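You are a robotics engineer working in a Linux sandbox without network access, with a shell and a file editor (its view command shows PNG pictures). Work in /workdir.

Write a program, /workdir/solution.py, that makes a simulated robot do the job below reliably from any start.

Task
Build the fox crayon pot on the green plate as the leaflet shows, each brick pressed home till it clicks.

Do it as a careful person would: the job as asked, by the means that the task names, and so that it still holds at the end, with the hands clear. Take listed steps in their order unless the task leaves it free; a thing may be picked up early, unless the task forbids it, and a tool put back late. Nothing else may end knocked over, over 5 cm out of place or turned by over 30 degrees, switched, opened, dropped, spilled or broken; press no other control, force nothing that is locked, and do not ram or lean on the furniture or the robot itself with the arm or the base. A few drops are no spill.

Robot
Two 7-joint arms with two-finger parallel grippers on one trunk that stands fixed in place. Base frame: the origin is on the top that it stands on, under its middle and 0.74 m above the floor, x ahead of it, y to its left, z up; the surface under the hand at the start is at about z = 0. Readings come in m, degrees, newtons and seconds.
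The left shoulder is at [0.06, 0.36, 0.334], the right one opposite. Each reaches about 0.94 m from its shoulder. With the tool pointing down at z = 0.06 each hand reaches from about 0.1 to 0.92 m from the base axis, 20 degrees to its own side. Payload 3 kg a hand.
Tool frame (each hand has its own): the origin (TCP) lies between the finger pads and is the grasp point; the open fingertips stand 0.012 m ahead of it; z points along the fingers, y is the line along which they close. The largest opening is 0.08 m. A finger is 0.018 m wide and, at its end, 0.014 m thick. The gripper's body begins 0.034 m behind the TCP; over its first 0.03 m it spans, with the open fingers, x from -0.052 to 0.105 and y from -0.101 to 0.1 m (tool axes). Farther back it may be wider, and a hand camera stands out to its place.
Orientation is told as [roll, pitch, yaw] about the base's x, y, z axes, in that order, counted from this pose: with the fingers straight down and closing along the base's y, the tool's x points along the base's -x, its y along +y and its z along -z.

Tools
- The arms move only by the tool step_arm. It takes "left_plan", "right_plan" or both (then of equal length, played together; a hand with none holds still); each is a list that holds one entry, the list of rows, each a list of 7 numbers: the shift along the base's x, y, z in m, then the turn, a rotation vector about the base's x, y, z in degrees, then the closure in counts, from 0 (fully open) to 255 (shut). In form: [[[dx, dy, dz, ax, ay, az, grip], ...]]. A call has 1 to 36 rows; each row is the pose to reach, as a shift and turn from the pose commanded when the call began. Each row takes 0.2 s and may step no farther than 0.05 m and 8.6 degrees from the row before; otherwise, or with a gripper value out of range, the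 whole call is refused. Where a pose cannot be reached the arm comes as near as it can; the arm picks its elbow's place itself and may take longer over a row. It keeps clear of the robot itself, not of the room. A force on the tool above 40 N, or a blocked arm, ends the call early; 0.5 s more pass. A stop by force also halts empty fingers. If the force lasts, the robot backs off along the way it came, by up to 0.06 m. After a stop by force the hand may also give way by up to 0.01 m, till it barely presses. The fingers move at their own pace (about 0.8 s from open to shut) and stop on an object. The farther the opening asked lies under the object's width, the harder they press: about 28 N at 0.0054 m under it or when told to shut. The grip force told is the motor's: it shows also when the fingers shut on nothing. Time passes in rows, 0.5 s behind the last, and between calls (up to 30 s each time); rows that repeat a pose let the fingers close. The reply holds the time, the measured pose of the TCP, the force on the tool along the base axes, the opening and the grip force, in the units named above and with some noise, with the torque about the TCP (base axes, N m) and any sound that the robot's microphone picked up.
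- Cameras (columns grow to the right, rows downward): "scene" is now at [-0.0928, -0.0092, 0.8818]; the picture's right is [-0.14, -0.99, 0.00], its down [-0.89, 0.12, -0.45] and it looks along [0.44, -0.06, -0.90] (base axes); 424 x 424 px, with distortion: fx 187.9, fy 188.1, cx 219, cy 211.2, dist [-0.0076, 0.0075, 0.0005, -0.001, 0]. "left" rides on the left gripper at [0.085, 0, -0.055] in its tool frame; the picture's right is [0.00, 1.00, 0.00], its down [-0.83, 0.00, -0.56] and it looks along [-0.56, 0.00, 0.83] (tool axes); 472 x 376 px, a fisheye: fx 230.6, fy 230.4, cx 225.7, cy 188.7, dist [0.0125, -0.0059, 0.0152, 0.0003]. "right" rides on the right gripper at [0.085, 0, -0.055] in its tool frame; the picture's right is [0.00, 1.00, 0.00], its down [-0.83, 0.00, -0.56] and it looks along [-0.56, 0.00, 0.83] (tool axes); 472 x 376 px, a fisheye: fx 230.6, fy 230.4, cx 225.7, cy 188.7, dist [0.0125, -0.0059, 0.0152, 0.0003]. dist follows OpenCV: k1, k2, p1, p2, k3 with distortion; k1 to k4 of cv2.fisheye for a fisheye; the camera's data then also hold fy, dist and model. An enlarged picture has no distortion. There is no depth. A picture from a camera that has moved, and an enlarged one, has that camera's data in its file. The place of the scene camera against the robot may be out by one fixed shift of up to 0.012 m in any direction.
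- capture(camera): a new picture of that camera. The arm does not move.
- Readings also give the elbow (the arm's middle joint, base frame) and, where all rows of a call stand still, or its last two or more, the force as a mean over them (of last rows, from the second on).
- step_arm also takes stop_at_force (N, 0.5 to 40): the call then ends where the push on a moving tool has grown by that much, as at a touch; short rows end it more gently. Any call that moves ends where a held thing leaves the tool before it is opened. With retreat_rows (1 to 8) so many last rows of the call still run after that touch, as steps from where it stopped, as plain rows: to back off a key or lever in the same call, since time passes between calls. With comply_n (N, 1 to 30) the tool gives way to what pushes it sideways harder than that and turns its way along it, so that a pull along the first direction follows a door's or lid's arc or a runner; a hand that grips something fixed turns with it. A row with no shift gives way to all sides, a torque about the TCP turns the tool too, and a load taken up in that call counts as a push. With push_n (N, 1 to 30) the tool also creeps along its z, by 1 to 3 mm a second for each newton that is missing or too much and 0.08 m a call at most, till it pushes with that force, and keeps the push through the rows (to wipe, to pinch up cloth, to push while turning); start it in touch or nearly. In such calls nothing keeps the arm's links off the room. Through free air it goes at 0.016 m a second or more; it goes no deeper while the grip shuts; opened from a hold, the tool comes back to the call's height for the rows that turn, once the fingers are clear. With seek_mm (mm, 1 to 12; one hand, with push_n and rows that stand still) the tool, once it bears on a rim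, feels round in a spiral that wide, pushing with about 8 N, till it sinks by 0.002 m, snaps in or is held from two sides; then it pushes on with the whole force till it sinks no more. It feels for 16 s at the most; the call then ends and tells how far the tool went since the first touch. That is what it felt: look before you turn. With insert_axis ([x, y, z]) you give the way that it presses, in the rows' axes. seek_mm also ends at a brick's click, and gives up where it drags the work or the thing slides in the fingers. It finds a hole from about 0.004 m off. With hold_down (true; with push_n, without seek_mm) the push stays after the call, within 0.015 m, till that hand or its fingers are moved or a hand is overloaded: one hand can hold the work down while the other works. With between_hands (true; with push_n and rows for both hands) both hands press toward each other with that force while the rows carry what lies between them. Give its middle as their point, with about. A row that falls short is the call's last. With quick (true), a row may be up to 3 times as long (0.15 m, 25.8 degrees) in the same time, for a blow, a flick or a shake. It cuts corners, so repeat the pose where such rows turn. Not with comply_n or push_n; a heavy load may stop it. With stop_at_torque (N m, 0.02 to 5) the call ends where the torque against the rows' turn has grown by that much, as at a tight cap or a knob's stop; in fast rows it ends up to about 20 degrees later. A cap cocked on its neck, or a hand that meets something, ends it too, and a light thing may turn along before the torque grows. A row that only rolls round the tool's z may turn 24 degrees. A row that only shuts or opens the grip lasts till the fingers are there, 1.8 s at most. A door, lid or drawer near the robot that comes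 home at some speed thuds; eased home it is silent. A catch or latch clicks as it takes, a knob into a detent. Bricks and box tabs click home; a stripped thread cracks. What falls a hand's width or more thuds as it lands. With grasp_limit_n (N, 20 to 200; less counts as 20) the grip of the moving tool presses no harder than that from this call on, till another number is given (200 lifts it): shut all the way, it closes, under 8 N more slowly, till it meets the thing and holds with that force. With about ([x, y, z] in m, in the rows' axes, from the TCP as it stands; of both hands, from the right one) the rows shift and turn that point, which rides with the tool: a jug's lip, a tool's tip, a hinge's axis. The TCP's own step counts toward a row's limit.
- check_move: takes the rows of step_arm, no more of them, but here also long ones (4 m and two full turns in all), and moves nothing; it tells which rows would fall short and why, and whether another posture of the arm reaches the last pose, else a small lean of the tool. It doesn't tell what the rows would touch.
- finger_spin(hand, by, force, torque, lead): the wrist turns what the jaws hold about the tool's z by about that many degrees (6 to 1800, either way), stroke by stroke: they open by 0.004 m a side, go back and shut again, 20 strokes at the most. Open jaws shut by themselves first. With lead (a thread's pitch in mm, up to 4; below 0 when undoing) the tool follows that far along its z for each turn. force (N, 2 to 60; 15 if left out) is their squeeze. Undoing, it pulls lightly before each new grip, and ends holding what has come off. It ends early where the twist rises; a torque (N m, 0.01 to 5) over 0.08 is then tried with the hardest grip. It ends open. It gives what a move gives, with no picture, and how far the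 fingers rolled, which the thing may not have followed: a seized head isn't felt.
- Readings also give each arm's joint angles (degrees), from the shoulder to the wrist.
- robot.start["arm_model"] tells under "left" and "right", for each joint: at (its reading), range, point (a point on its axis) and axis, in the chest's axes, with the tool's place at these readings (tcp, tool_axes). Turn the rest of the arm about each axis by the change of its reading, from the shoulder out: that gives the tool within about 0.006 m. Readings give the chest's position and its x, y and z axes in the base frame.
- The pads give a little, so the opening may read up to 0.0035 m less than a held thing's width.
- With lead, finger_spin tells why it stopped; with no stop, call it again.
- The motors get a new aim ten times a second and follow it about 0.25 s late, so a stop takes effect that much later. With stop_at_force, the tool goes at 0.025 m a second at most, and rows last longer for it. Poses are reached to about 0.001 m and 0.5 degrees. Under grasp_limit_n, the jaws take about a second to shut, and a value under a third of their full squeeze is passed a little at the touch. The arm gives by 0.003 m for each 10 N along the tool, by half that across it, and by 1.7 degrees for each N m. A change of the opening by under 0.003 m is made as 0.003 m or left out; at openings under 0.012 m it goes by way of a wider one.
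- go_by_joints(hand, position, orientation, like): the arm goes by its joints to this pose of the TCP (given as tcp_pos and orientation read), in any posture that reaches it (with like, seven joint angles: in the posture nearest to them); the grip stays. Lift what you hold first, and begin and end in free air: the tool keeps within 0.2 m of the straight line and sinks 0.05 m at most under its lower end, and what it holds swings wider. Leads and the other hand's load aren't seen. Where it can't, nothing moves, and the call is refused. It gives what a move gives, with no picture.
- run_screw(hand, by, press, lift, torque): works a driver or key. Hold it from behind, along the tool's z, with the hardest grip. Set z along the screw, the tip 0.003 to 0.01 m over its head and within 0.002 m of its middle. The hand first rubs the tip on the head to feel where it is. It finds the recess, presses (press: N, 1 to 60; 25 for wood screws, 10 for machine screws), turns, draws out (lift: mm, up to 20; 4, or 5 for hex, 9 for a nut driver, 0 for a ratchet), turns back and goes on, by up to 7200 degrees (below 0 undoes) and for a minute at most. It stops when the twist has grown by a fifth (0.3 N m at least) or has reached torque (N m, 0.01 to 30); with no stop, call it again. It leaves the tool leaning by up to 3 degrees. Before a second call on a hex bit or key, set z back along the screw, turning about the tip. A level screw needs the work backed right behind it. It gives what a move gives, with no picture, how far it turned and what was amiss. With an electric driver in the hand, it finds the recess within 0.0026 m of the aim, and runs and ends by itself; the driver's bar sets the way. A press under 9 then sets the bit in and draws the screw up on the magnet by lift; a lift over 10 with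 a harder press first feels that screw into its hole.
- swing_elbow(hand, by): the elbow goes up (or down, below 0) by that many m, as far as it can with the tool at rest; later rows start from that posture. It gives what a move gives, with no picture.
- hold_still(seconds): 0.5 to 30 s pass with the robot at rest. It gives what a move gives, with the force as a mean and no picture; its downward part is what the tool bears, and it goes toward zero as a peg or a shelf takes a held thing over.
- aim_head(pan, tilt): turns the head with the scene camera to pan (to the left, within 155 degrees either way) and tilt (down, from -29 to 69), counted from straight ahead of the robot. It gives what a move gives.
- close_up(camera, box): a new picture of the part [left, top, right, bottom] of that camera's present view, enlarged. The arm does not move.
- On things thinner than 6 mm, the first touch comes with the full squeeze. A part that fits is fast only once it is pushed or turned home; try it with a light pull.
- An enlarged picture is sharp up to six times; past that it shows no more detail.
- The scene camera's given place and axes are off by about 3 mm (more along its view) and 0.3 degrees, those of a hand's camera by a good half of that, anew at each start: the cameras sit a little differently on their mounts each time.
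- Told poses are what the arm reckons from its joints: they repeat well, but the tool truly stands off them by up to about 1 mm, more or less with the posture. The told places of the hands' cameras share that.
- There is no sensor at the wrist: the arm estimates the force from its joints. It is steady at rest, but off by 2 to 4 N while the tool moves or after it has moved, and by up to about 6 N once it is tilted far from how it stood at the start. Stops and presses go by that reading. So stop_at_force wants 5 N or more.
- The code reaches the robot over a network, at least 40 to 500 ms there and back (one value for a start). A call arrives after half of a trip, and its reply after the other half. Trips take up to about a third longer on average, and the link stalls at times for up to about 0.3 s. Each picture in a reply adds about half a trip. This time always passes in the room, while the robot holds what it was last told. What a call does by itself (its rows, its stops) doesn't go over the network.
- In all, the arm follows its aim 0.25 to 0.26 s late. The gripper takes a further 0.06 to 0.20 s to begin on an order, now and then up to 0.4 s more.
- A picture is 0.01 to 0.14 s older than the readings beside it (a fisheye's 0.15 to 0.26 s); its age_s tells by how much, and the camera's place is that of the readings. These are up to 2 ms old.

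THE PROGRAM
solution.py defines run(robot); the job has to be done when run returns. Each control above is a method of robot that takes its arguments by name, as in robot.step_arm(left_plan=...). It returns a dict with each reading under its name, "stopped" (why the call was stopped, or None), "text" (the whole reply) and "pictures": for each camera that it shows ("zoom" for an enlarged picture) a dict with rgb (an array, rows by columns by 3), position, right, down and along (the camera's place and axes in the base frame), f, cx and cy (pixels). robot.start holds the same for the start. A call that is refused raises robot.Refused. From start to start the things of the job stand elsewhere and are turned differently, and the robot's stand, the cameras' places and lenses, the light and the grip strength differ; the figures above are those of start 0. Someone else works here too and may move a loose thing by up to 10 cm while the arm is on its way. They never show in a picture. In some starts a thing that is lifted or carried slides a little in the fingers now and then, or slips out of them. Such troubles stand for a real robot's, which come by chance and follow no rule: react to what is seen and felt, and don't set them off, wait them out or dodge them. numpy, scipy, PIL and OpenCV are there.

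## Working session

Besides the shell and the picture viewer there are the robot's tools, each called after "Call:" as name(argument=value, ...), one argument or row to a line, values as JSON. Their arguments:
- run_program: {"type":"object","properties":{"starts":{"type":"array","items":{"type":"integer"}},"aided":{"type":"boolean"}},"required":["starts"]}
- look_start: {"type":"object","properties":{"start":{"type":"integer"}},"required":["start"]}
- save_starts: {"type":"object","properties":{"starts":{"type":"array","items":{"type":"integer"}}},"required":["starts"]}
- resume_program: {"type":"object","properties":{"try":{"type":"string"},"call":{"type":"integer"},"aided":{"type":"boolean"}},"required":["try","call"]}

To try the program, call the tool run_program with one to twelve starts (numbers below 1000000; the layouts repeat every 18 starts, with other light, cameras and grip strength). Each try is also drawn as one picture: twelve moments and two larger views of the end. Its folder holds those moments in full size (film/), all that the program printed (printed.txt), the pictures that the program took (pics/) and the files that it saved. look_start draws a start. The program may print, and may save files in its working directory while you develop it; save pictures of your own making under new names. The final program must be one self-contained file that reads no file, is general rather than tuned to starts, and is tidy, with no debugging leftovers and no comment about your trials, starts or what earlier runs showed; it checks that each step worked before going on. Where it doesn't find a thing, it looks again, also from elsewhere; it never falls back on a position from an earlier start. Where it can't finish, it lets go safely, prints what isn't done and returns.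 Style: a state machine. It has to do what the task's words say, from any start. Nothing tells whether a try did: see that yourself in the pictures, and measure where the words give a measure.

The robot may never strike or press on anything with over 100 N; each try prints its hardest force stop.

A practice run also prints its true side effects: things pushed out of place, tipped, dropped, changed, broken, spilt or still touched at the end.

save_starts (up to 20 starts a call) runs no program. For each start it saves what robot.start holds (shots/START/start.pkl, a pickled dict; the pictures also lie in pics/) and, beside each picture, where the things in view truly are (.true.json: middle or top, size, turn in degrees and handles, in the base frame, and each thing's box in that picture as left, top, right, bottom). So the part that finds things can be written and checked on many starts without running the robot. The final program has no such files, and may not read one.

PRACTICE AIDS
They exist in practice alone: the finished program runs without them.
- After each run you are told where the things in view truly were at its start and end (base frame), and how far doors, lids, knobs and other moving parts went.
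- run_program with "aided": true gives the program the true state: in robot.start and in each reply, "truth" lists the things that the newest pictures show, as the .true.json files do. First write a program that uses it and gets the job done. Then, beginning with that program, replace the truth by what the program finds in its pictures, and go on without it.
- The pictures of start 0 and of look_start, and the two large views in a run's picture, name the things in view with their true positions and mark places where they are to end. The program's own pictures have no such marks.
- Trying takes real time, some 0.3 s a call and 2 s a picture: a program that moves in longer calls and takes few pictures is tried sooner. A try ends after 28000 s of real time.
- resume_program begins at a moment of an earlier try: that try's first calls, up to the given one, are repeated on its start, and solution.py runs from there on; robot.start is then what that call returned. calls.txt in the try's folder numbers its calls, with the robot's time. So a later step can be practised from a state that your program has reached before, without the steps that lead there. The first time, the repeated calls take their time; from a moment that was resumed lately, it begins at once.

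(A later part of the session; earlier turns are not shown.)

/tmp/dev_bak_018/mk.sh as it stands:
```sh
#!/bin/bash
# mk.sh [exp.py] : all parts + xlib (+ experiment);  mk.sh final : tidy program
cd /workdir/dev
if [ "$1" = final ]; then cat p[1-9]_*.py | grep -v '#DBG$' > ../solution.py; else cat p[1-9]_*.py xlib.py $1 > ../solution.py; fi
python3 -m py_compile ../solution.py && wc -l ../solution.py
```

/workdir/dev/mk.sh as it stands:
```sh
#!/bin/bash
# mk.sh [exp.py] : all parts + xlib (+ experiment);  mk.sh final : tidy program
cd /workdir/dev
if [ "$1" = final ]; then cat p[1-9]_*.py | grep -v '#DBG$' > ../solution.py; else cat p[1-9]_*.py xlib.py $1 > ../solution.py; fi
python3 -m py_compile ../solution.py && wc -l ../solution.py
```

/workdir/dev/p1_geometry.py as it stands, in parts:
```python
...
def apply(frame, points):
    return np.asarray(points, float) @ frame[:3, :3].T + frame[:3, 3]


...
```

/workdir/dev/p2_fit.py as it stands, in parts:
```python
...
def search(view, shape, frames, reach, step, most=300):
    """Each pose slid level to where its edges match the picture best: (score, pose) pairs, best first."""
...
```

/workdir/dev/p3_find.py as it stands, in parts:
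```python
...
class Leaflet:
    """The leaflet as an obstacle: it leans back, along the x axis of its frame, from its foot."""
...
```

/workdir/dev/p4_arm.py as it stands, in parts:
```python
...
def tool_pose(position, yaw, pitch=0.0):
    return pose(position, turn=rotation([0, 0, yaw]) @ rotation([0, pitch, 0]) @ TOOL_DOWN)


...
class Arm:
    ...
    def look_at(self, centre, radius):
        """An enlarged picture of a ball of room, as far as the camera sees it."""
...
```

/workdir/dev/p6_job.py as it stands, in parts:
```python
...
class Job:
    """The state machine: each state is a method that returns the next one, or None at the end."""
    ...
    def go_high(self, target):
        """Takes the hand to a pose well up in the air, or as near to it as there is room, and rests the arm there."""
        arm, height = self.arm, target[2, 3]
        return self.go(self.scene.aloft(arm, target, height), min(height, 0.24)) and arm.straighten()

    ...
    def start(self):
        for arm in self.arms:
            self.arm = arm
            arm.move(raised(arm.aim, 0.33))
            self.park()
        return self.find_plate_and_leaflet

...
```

```bash
cd /workdir; ls runs/002_start1 runs/003_start4 runs/004_start4 | head -40; ls /tmp/*.png /tmp/*.jpg 2>/dev/null | head; cat dev/xlib.py; cat dev/exp_plate.py | head -40
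```

```text
runs/002_start1:
pics

runs/003_start4:
calls.txt
film.png
printed.txt
solution.py

runs/004_start4:
calls.txt
film.png
printed.txt
solution.py
/tmp/a.png
/tmp/m.png
/tmp/s0.png
/tmp/s1.png
/tmp/s2.png
/tmp/s3.png
/tmp/s4.png
/tmp/s5.png
/tmp/s6.png
/tmp/s7.png
import time
LOG=open('log.txt','w'); T0=time.time(); NPIC=[0]; ELB={'left':0.4,'right':0.4}
def log(*a): print(*a,file=LOG,flush=True)
def ps(T): return '(%.2f %.2f %.2f) y%.2f t(%.2f %.2f)'%(*(T[:3,3]*1000),yaw_of(T),np.degrees(np.arcsin(T[0,2])),np.degrees(np.arcsin(T[1,2])))
def st(a,r):
    miss=np.linalg.norm(a.pose[:3,3]-a.aim[:3,3])*1000
    f=a.reading('force'); e=a.reading('elbow')[1]*a.sign
    if e>ELB[a.side]+0.02: ELB[a.side]=e; log('      elbow',a.side,a.reading('elbow'),a.reading('tcp_pos'))
    if r['stopped'] or r.get('heard') or miss>2.5 or np.linalg.norm(f)>7:
        log('      ',r['clock'],a.side,a.reading('tcp_pos'),'miss %.1f'%miss,'F',f,'w',a.opening,r.get('heard') or '',(r['stopped'] or '')[:150],a.reading('joint angles') if miss>5 else '')
def save(name,view,items,pts=None,s=1.5):
    im=cv2.resize(np.clip(view.rgb[:,:,::-1]*1.2,0,255).astype(np.uint8),None,fx=s,fy=s,interpolation=cv2.INTER_CUBIC)
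    P=[apply(T,seen_edges(view,shape,T,5000)[0][:,:3]) for shape,T in items]+([pts] if pts is not None else [])
    for k,q in enumerate(P):
        for p in view.project(q):
            cv2.circle(im,tuple(np.rint(((p+0.5)*s-0.5)*16).astype(int).tolist()),10,(255,0,255) if k!=1 else (255,255,0),-1,cv2.LINE_AA,4)
    NPIC[0]+=1; cv2.imwrite('%03d_%s.jpg'%(NPIC[0],name),im); log('      pic %03d'%NPIC[0]) if 0 else None
def dump(name,view,scene,*more):
    import pickle
    pic=dict(rgb=view.rgb,position=view.eye,right=view.axes[0],down=view.axes[1],along=view.axes[2],f=view.f,cx=view.centre[0],cy=view.centre[1])
    NPIC[0]+=1
    pickle.dump(dict(pic=pic,screens=view.screens,work=scene.work,count=scene.count,bricks=[(b.kind,b.frame,b.score,b.shares) for b in scene.bricks],leaflet=(scene.leaflet.frame,scene.leaflet.half_width),middle=scene.middle_y,more=more),open('%03d_%s.pkl'%(NPIC[0],name),'wb'))

_carry = Job.carry
_done = set()
def carry(self):
    scene = self.scene
    if scene.count not in _done and scene.count in (0, 1, 4, 8, 12, 16, 19):
        _done.add(scene.count)
        rng = np.random.default_rng(int(abs(scene.middle_y) * 1e5) + scene.count)
        r = rng.integers(-2, 3, 2) * PITCH * (1 + (scene.count > 10))
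        scene.work = scene.work @ pose((*r, 0)); scene.work[0, 3] = min(scene.work[0, 3], 0.42)
        log("SABOTAGE plate", scene.count, r, ps(scene.work))
    return _carry(self)
Job.carry = carry
_inspect = Job.inspect
def inspect(self):
    scene = self.scene
    if scene.count not in _done and scene.count in (2, 6, 10, 14):
        _done.add(scene.count)
        rng = np.random.default_rng(int(abs(scene.middle_y) * 1e5) + scene.count)
        a = rng.uniform(2.2, 4.1); r = rng.choice([0.016, 0.03, 0.06, 0.1])
        scene.work = moved(scene.work, (r * np.cos(a), r * np.sin(a), 0))
        log("SABOTAGE plate early", scene.count, r, ps(scene.work))
    return _inspect(self)
Job.inspect = inspect
```

```bash
cd /workdir/dev; cat > exp_leaf.py <<'EOF'

def calibrate(self):
    scene = self.scene
    F = scene.leaflet.frame
    for k, y in enumerate((0.14, 0.0, -0.14)):
        self.go_high(tool_pose(apply(F, (-0.08, y, 0.2)), 0, -25))
        for j, z in enumerate((0.13, 0.045)):
            view = self.arm.look_at(apply(F, (z * Leaflet.LEAN, y, z)), 0.085)
            cv2.imwrite('leaf%d%d.png' % (j, k), view.rgb[:, :, ::-1])
    return None
Job.calibrate = calibrate
EOF
./mk.sh exp_leaf.py
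```

```text
2100 ../solution.py
```

Call:
run_program(
  starts=[28],
)

```text
start 28: the program ran to its end; ended at 32 s after 31 calls; force stops 0; side effects: none; picture: runs/040_start28/film.png
truly, at the start (base frame, m): green base plate middle [0.354, -0.029, 0.005], turned -12.0 degrees; white two-by-four brick middle [0.417, -0.172, 0.018], turned 8.0 degrees; white two-by-two brick middle [0.406, -0.228, 0.018], turned -128.0 degrees; white two-by-two brick middle [0.089, -0.246, 0.012], turned 128.0 degrees; orange two-by-two brick middle [0.344, -0.286, 0.018], turned 105.0 degrees; orange two-by-four brick middle [0.273, -0.184, 0.018], turned -160.0 degrees; orange two-by-four brick middle [0.362, 0.129, 0.018], turned -19.0 degrees; orange two-by-four brick middle [0.261, -0.415, 0.018], turned -101.0 degrees; orange two-by-four brick middle [0.178, 0.198, 0.018], turned 46.0 degrees; orange two-by-four brick middle [0.414, 0.228, 0.018], turned 53.0 degrees; orange two-by-four brick middle [0.267, -0.308, 0.018], turned -90.0 degrees; black round brick middle [0.254, 0.187, 0.018], turned 4.0 degrees; orange two-by-two brick middle [0.268, 0.251, 0.018], turned -91.0 degrees; orange two-by-four brick middle [0.294, 0.323, 0.018], turned -84.0 degrees; orange two-by-four brick middle [0.33, 0.203, 0.018], turned 93.0 degrees; orange two-by-two brick middle [0.196, -0.33, 0.018], turned -116.0 degrees
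truly, at the end (base frame, m): green base plate middle [0.354, -0.029, 0.005], turned -12.0 degrees; white two-by-four brick middle [0.417, -0.172, 0.018], turned 8.0 degrees; white two-by-two brick middle [0.406, -0.228, 0.018], turned -128.0 degrees; white two-by-two brick middle [0.089, -0.246, 0.012], turned 128.0 degrees; orange two-by-two brick middle [0.344, -0.286, 0.018], turned 105.0 degrees; orange two-by-four brick middle [0.273, -0.184, 0.018], turned -160.0 degrees; orange two-by-four brick middle [0.362, 0.129, 0.018], turned -19.0 degrees; orange two-by-four brick middle [0.261, -0.415, 0.018], turned -101.0 degrees; orange two-by-four brick middle [0.178, 0.198, 0.018], turned 46.0 degrees; orange two-by-four brick middle [0.414, 0.228, 0.018], turned 53.0 degrees; orange two-by-four brick middle [0.267, -0.308, 0.018], turned -90.0 degrees; black round brick middle [0.254, 0.187, 0.018], turned 4.0 degrees; orange two-by-two brick middle [0.268, 0.251, 0.018], turned -91.0 degrees; orange two-by-four brick middle [0.294, 0.323, 0.018], turned -84.0 degrees; orange two-by-four brick middle [0.33, 0.203, 0.018], turned 93.0 degrees; orange two-by-two brick middle [0.196, -0.33, 0.018], turned -116.0 degrees
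```

```bash
cd /workdir/runs/040_start28; python3 -c "
import cv2,numpy as np
rows=[np.hstack([cv2.resize(cv2.imread('leaf%d%d.png'%(j,k)),(620,620),interpolation=cv2.INTER_CUBIC) for k in range(3)]) for j in range(2)]
cv2.imwrite('/tmp/leaf.png',np.vstack(rows))"; cp /tmp/leaf.png /workdir/dev/leaflet.png
```

```text
(no output)
```

View /tmp/leaf.png

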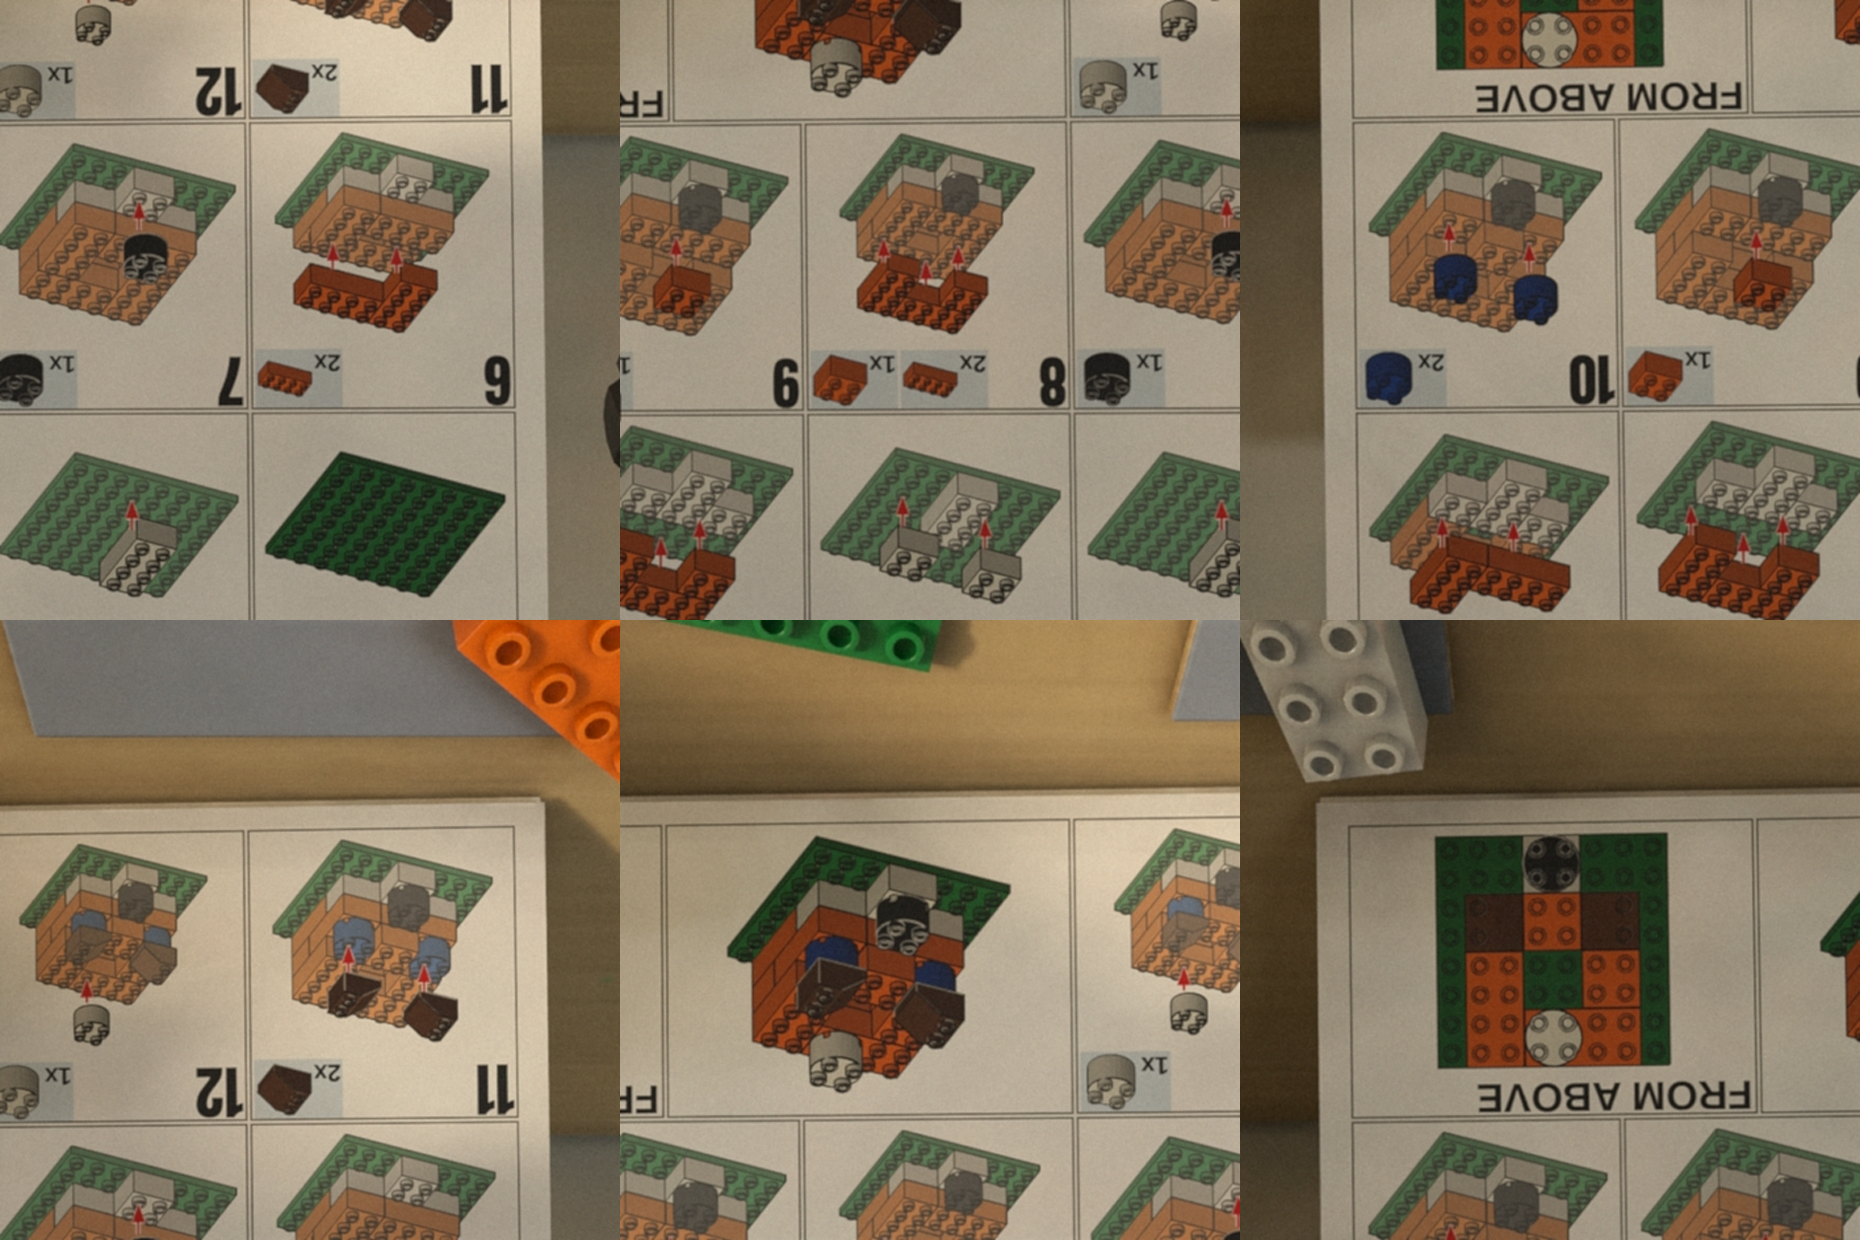

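```bash
cd /workdir/runs/040_start28; python3 -c "
import cv2,numpy as np
L=lambda n: cv2.resize(cv2.rotate(cv2.imread('leaf%s.png'%n),cv2.ROTATE_180),(860,860),interpolation=cv2.INTER_CUBIC)
im=np.vstack([np.hstack([L('00'),L('02')]),np.hstack([L('01'),L('12')])])
cv2.imwrite('/tmp/leaf.png',np.clip(im*1.45,0,255).astype(np.uint8))"; ls ../038_start26/*finish* ../038_start27/*finish*
```

```text
../038_start26/170_finish.jpg
../038_start27/133_finish.jpg
```

View /tmp/leaf.png

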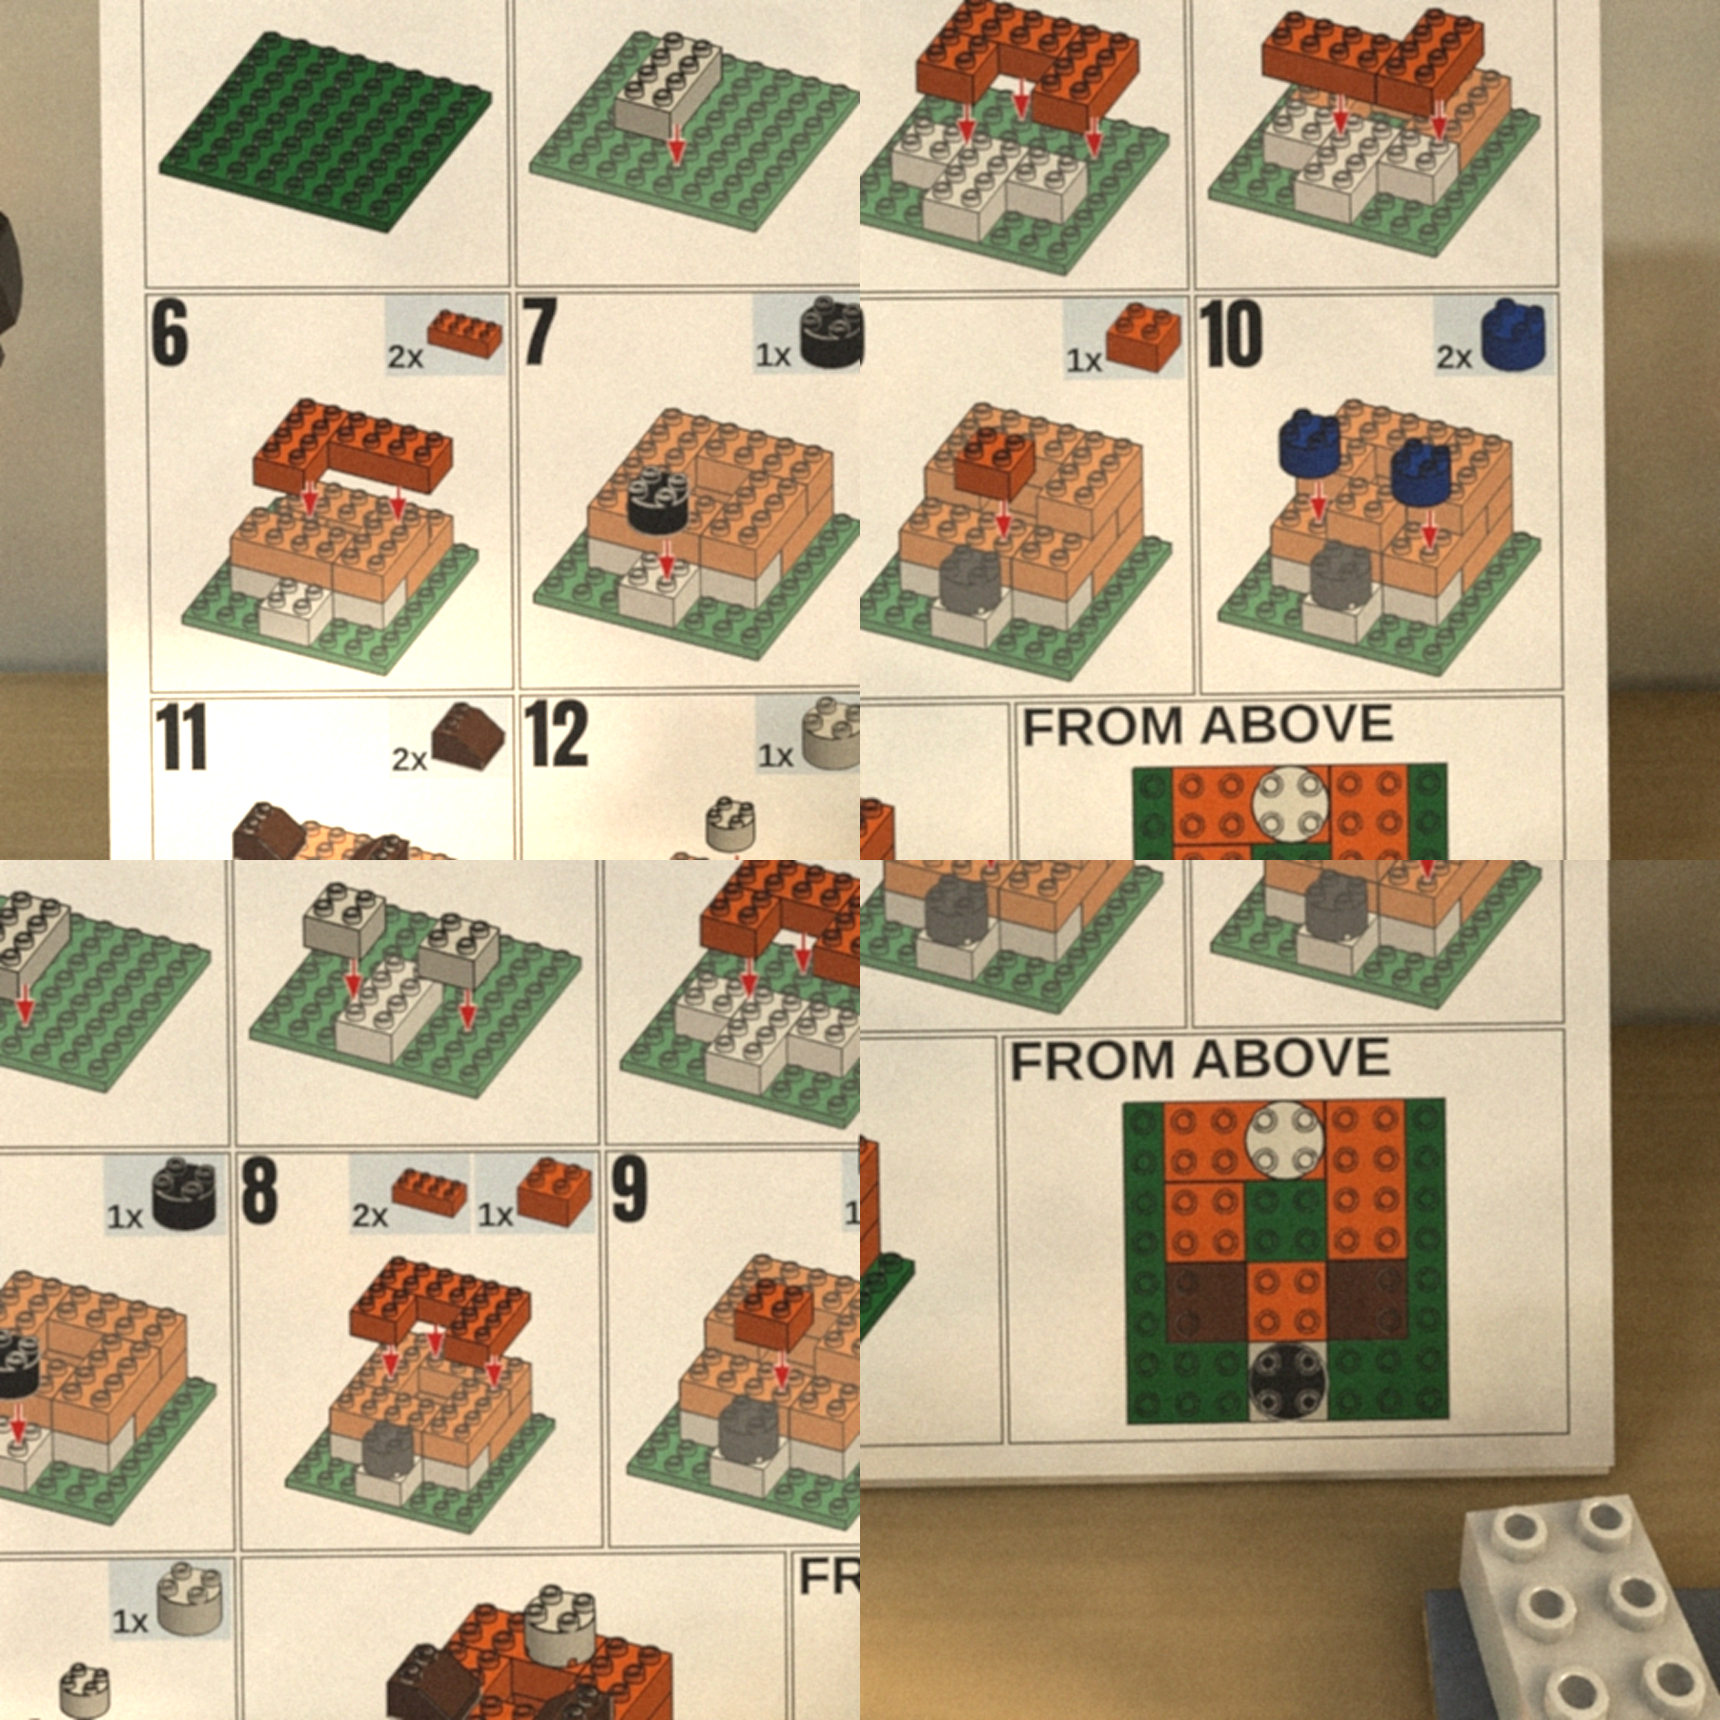

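```bash
cd /workdir/runs; tail -30 005_start0/solution.py; ls -d 03[4-8]_start*; python3 -c "
import cv2
print(cv2.imread('038_start26/002_leaflet.jpg').shape)"
```

```text
    def __init__(s,robot): s.r=robot; s.last=robot.start; s.grip={'left':0,'right':0}
    def pose(s,h): return np.array(s.last[h+'_tcp_pos']), rpy(s.last[h+'_orientation'])
    def show(s,h,tag=''):
        l=s.last
        print(tag,'t',l['clock'],l[h+'_tcp_pos'],l[h+'_orientation'],'F',l[h+'_force'],'T',l[h+'_torque'],'w',l[h+'_gripper_width'],l[h+'_finger_force'],'stop',l['stopped'],list(l.get('pictures',{})), {k:v for k,v in l.items() if 'sound' in k})
    def move(s,h,p=None,o=None,grip=None,step=0.04,hold=0,**kw):
        p0,Ra=s.pose(h)
        d=np.zeros(3) if p is None else np.array(p)-p0
        rv=np.zeros(3) if o is None else Rot.from_matrix(rpy(o)@Ra.T).as_rotvec(degrees=True)
        if grip is not None: s.grip[h]=grip
        n=int(max(1,np.ceil(np.linalg.norm(d)/step),np.ceil(np.linalg.norm(rv)/8)))
        rows=[[*map(float,d*k/n),*map(float,rv*k/n),s.grip[h]] for k in range(1,n+1)]
        rows+= [rows[-1]]*hold
        t=time.time()
        s.last=s.r.step_arm(**{h+'_plan':[rows]},**kw)
        s.show(h,'%.1fs'%(time.time()-t))
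        return s.last
def run(robot):
    a=A(robot)
    for h,s in (('left',1),('right',-1)):
        p,_=a.pose(h); a.move(h,[p[0],p[1],0.33])
        a.move(h,[0.36,s*0.42,0.30],[0,10,0])
    for h,s in (('left',1),('right',-1)):
        for y in (0.42,0.24,0.06):
            a.move(h,[0.36,s*y,0.30],[0,10,0],hold=1)
            robot.capture(camera=h)
            for box in ([150,10,302,140],[150,110,302,240]):
                r=robot.close_up(camera=h,box=box)
                print(r['text'],r['pictures']['zoom']['rgb'].shape)
        a.move(h,[0.36,s*0.42,0.30],[0,10,0])
035_start10
036_start10
037_start10
038_start26
038_start27
038_start28
038_start29
038_start30
038_start31
038_start32
038_start33
038_start34
038_start35
(708, 708, 3)
```

View /workdir/runs/038_start27/133_finish.jpg

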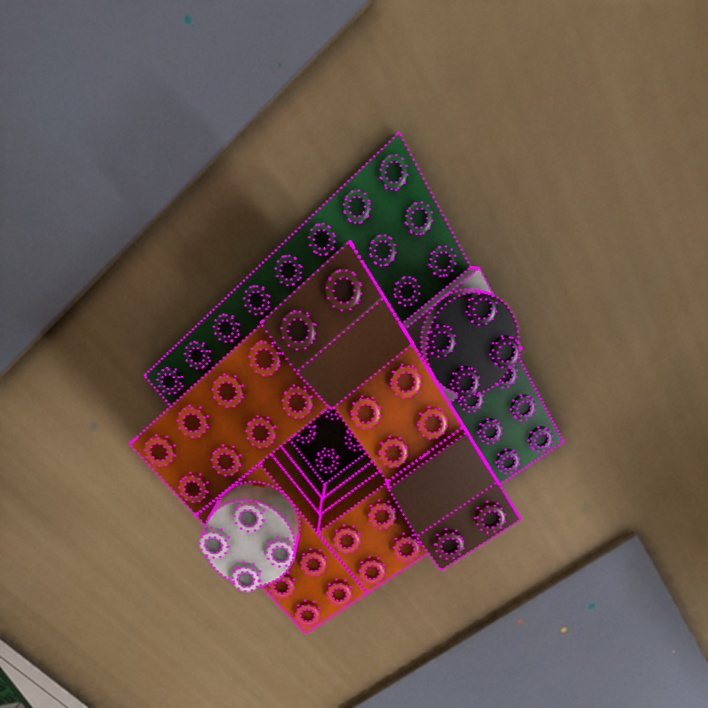

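```bash
cd /workdir/runs; python3 - <<'EOF'
import glob,re,cv2,numpy as np
by={}
for f in sorted(glob.glob('0*_start*/00*_leaflet.jpg')):
    by[int(re.search(r'start(\d+)',f).group(1))%18]=f
print(sorted(by.items()))
ims=[cv2.resize(cv2.rotate(cv2.imread(by[k]),cv2.ROTATE_180),(708,708)) for k in sorted(by)]
cv2.imwrite('/tmp/a.png',np.hstack(ims[:2]))
EOF
```

```text
[(0, '030_start36/002_leaflet.jpg'), (1, '031_start37/002_leaflet.jpg'), (2, '031_start38/002_leaflet.jpg'), (3, '030_start39/002_leaflet.jpg'), (4, '030_start40/002_leaflet.jpg'), (5, '031_start41/002_leaflet.jpg'), (6, '030_start42/002_leaflet.jpg'), (7, '030_start43/002_leaflet.jpg'), (8, '038_start26/002_leaflet.jpg'), (9, '038_start27/002_leaflet.jpg'), (10, '040_start28/002_leaflet.jpg'), (11, '038_start29/002_leaflet.jpg'), (12, '038_start30/002_leaflet.jpg'), (13, '038_start31/002_leaflet.jpg'), (14, '038_start32/002_leaflet.jpg'), (15, '038_start33/002_leaflet.jpg'), (16, '038_start34/002_leaflet.jpg'), (17, '038_start35/002_leaflet.jpg')]
```

View /tmp/a.png

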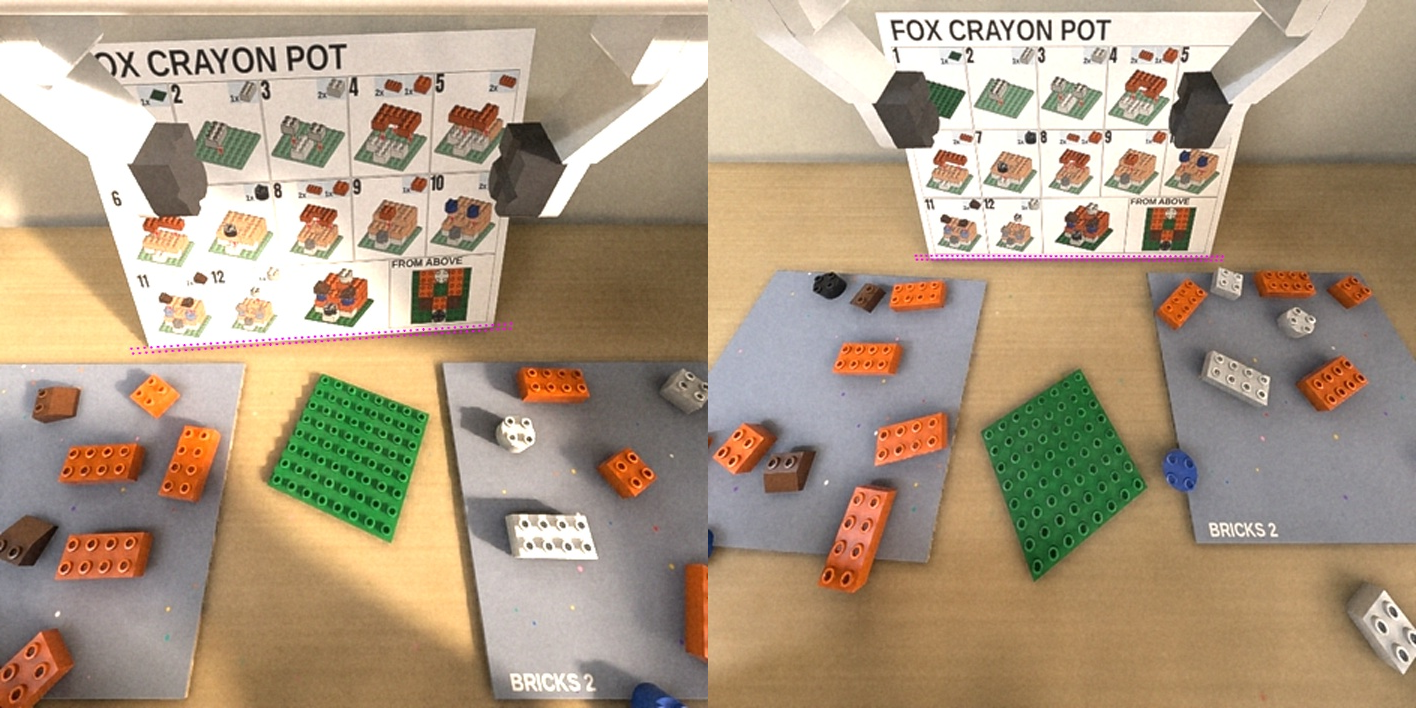

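```bash
cd /workdir/runs; python3 - <<'EOF'
import glob,re,cv2,numpy as np
by={}
for f in sorted(glob.glob('0*_start*/00*_leaflet.jpg')):
    by[int(re.search(r'start(\d+)',f).group(1))%18]=f
ims=[cv2.resize(cv2.rotate(cv2.imread(by[k]),cv2.ROTATE_180),(708,708))[10:350,110:570] for k in sorted(by)]
ims+= [0*ims[0]]*2
cv2.imwrite('/tmp/a.png',np.vstack([np.hstack(ims[i:i+4]) for i in range(0,20,4)]))
EOF
grep -h "^leaflet\|^find_work" 03[0-8]_start*/log.txt | awk '{printf "%s %s %s %s | ", $1,$2,$3,$5; if ($1=="leaflet") print ""}' | sort -u | head -40
```

```text
find_work (270.94 179.14 y-74.34 | leaflet (533.17 148.28 y2.00 | 
find_work (275.06 176.49 y-74.33 | leaflet (537.30 145.62 y2.00 | 
find_work (276.98 -20.31 y-101.58 | leaflet (529.15 -49.53 y2.00 | 
find_work (277.04 32.19 y-59.79 | leaflet (518.04 20.19 y0.00 | 
find_work (277.15 32.15 y-59.78 | leaflet (518.15 20.15 y0.00 | 
find_work (279.82 -20.96 y-101.23 | leaflet (529.92 -48.25 y2.00 | 
find_work (282.82 -58.53 y-90.21 | leaflet (515.82 -38.53 y0.00 | 
find_work (289.70 45.18 y-80.68 | leaflet (528.21 75.34 y1.00 | 
find_work (337.82 176.04 y-78.90 | leaflet (529.08 176.05 y3.00 | 
find_work (338.11 167.41 y-87.34 | leaflet (530.88 182.78 y1.00 | 
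find_work (342.57 -60.71 y-86.17 | leaflet (533.57 -48.71 y0.00 | 
find_work (349.73 61.02 y-65.17 | leaflet (528.73 91.02 y0.00 | 
find_work (355.89 -28.51 y-102.31 | leaflet (470.03 21.49 y1.00 | 
find_work (355.92 -28.59 y-102.31 | leaflet (470.03 23.41 y1.00 | 
find_work (355.96 -28.08 y-102.14 | leaflet (470.11 21.92 y1.00 | 
find_work (357.26 158.38 y-119.41 | leaflet (520.65 166.69 y-2.00 | 
find_work (357.43 -61.06 y-62.97 | leaflet (523.28 -25.25 y2.00 | 
find_work (357.59 -61.15 y-62.97 | leaflet (523.44 -25.34 y2.00 | 
find_work (364.12 20.61 y-69.44 | leaflet (539.13 21.66 y1.00 | 
find_work (366.88 85.57 y-91.82 | leaflet (526.51 60.37 y-4.00 | 
find_work (367.06 85.41 y-91.82 | leaflet (526.69 60.22 y-4.00 | 
find_work (388.47 -9.58 y-91.45 | leaflet (519.47 -17.58 y0.00 | 
find_work (389.56 155.56 y-97.12 | leaflet (526.61 153.95 y1.00 | 
find_work (393.82 75.54 y-120.84 | leaflet (532.06 108.73 y-2.00 | 
find_work (395.00 -39.97 y-112.44 | leaflet (524.01 -6.89 y4.00 | 
```

View /tmp/a.png

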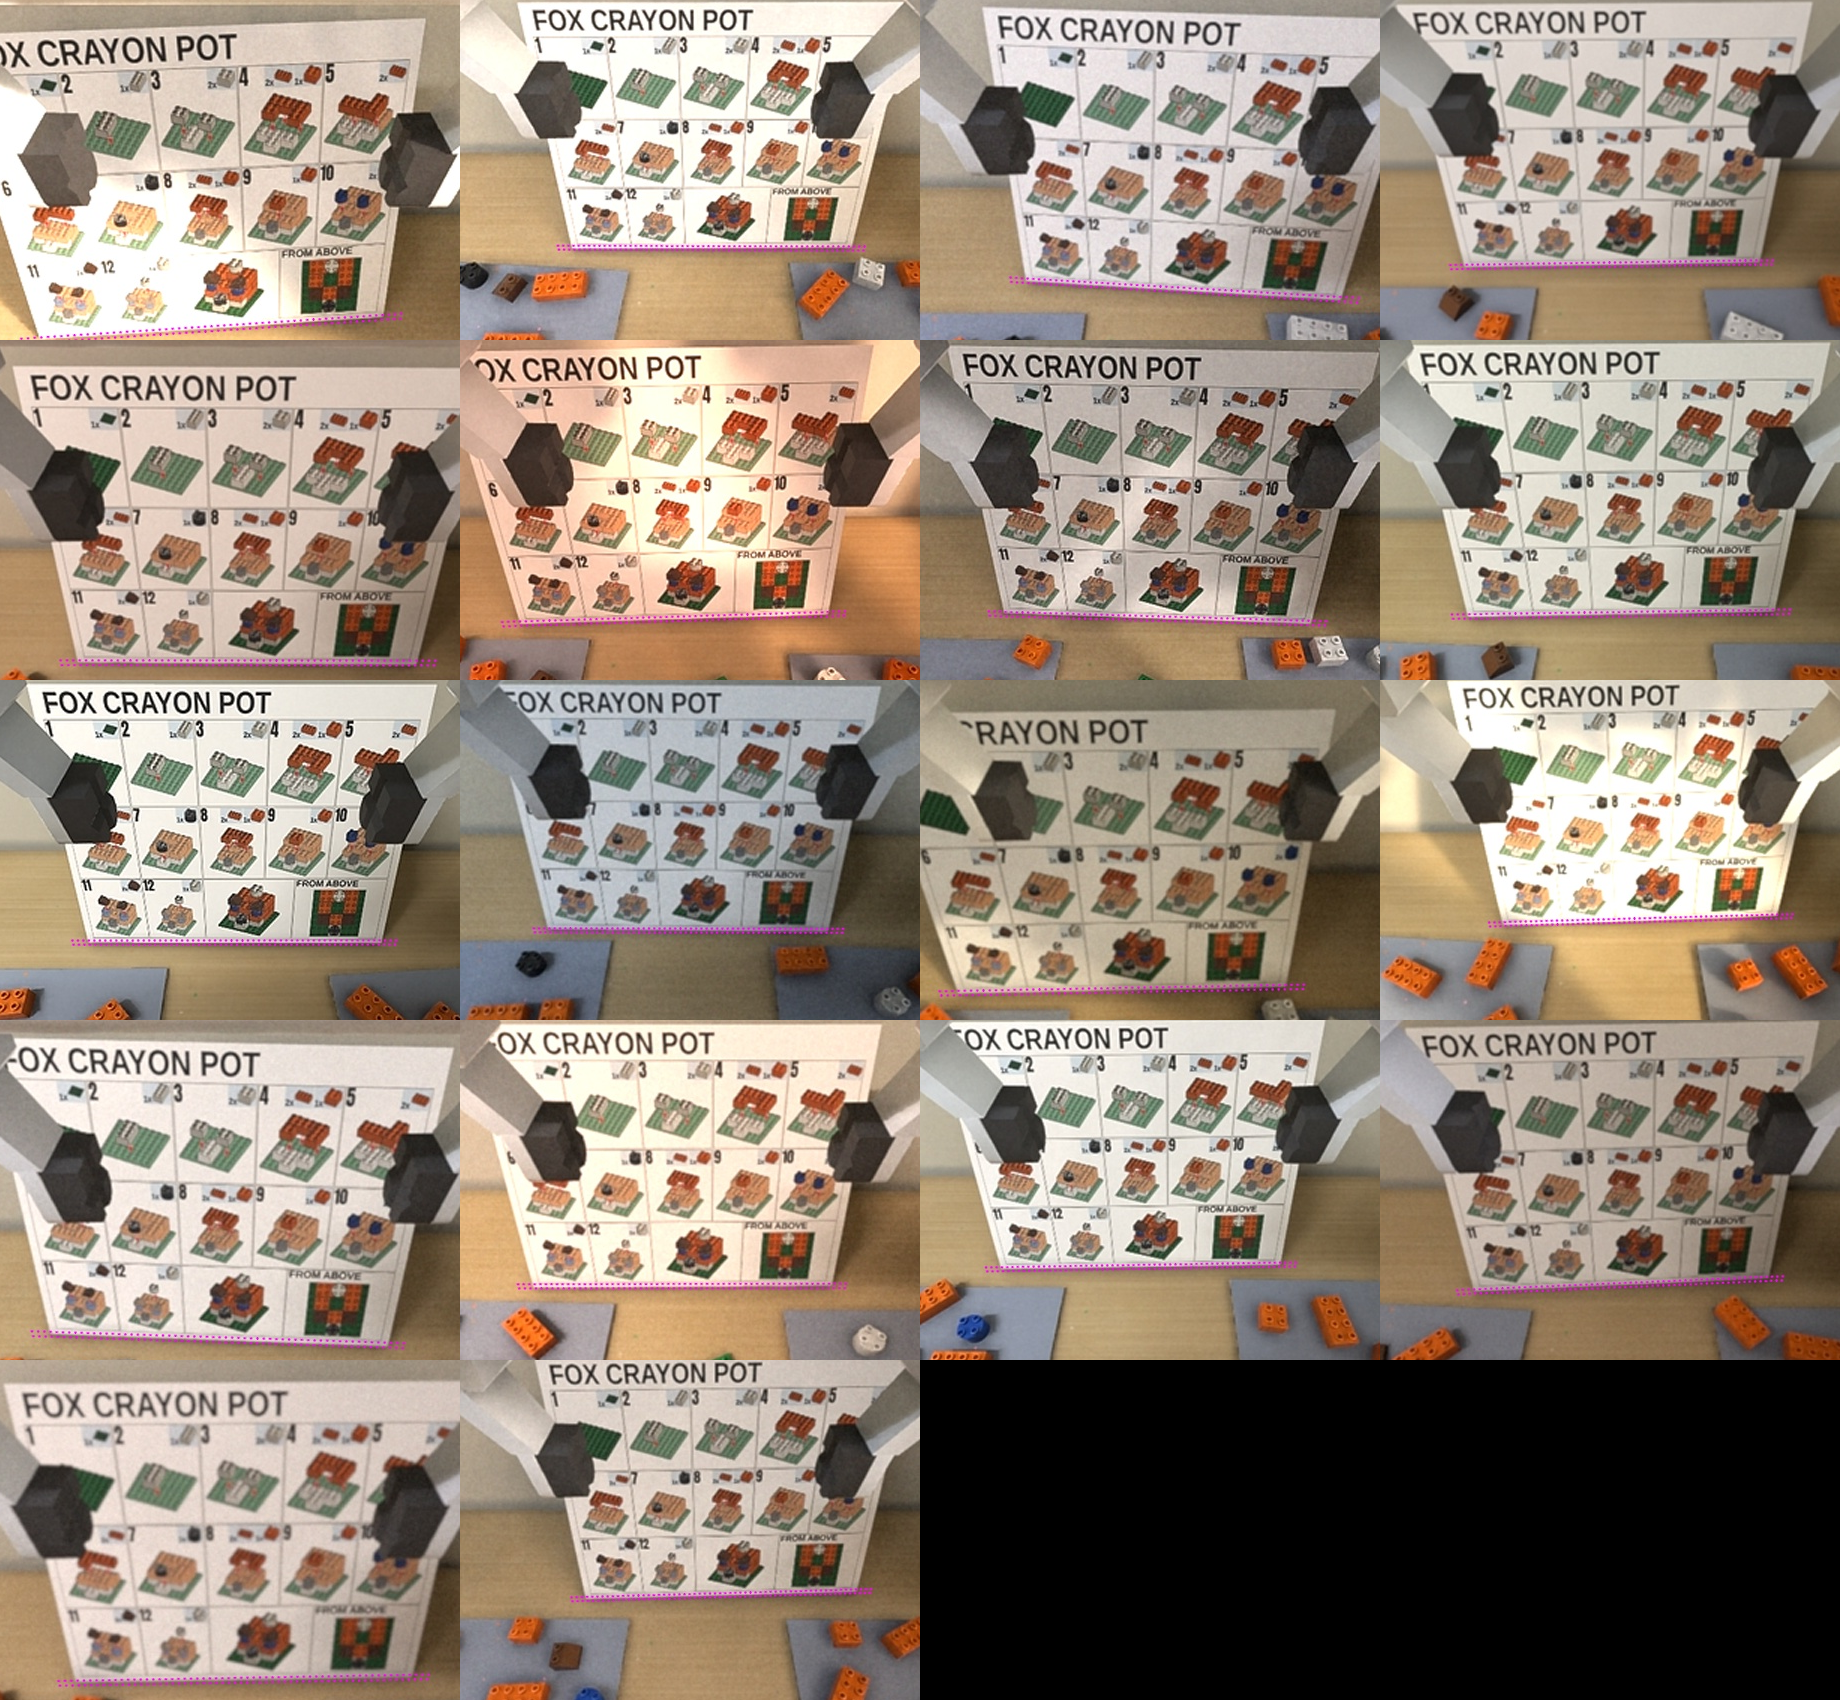

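```bash
cd /workdir/dev; cp p1_geometry.py p5_plan.py p6_job.py bak/; cat ed.py; grep -n "MODEL\|work_shape\|side_step" p*.py xlib.py
```

```text
def sub(path, pairs):
    s=open(path).read()
    for a,b in pairs:
        assert s.count(a)==1,(path,a,s.count(a))
        s=s.replace(a,b)
    open(path,'w').write(s)
def between(path,a,b=None):
    s=open(path).read(); i=s.index(a); return s[i:s.index(b,i)] if b else s[i:]
p1_geometry.py:263:MODEL = [Slot(*row) for row in (
p1_geometry.py:278:def work_shape(count):
p1_geometry.py:280:    return joined([(SHAPES["plate"], pose())] + [(SHAPES[slot.kind], slot.frame) for slot in MODEL[:count]])
p3_find.py:182:            if brick.score > 0.55 and (brick.colour, brick.kind) in {(slot.colour, slot.kind) for slot in MODEL}:
p5_plan.py:151:def side_step(index):
p5_plan.py:153:    slot = MODEL[index]
p5_plan.py:155:    for other in MODEL[:index]:
p5_plan.py:191:        return MODEL[self.count]
p5_plan.py:195:        return work_shape(self.count)
p5_plan.py:202:        if self.count == len(MODEL):
p5_plan.py:204:        return f"{self.slot.name}, and the {len(MODEL) - self.count - 1} bricks after it"
p5_plan.py:212:                      for things in (self.bricks, MODEL[self.count:]))
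p5_plan.py:222:        return ([(SHAPES[slot.kind], self.work @ slot.frame) for slot in MODEL[:self.count]]
p6_job.py:231:        shift = lift * UP + (side_step(self.scene.count) if aside else 0)
p6_job.py:336:        if scene.count == len(MODEL):
```

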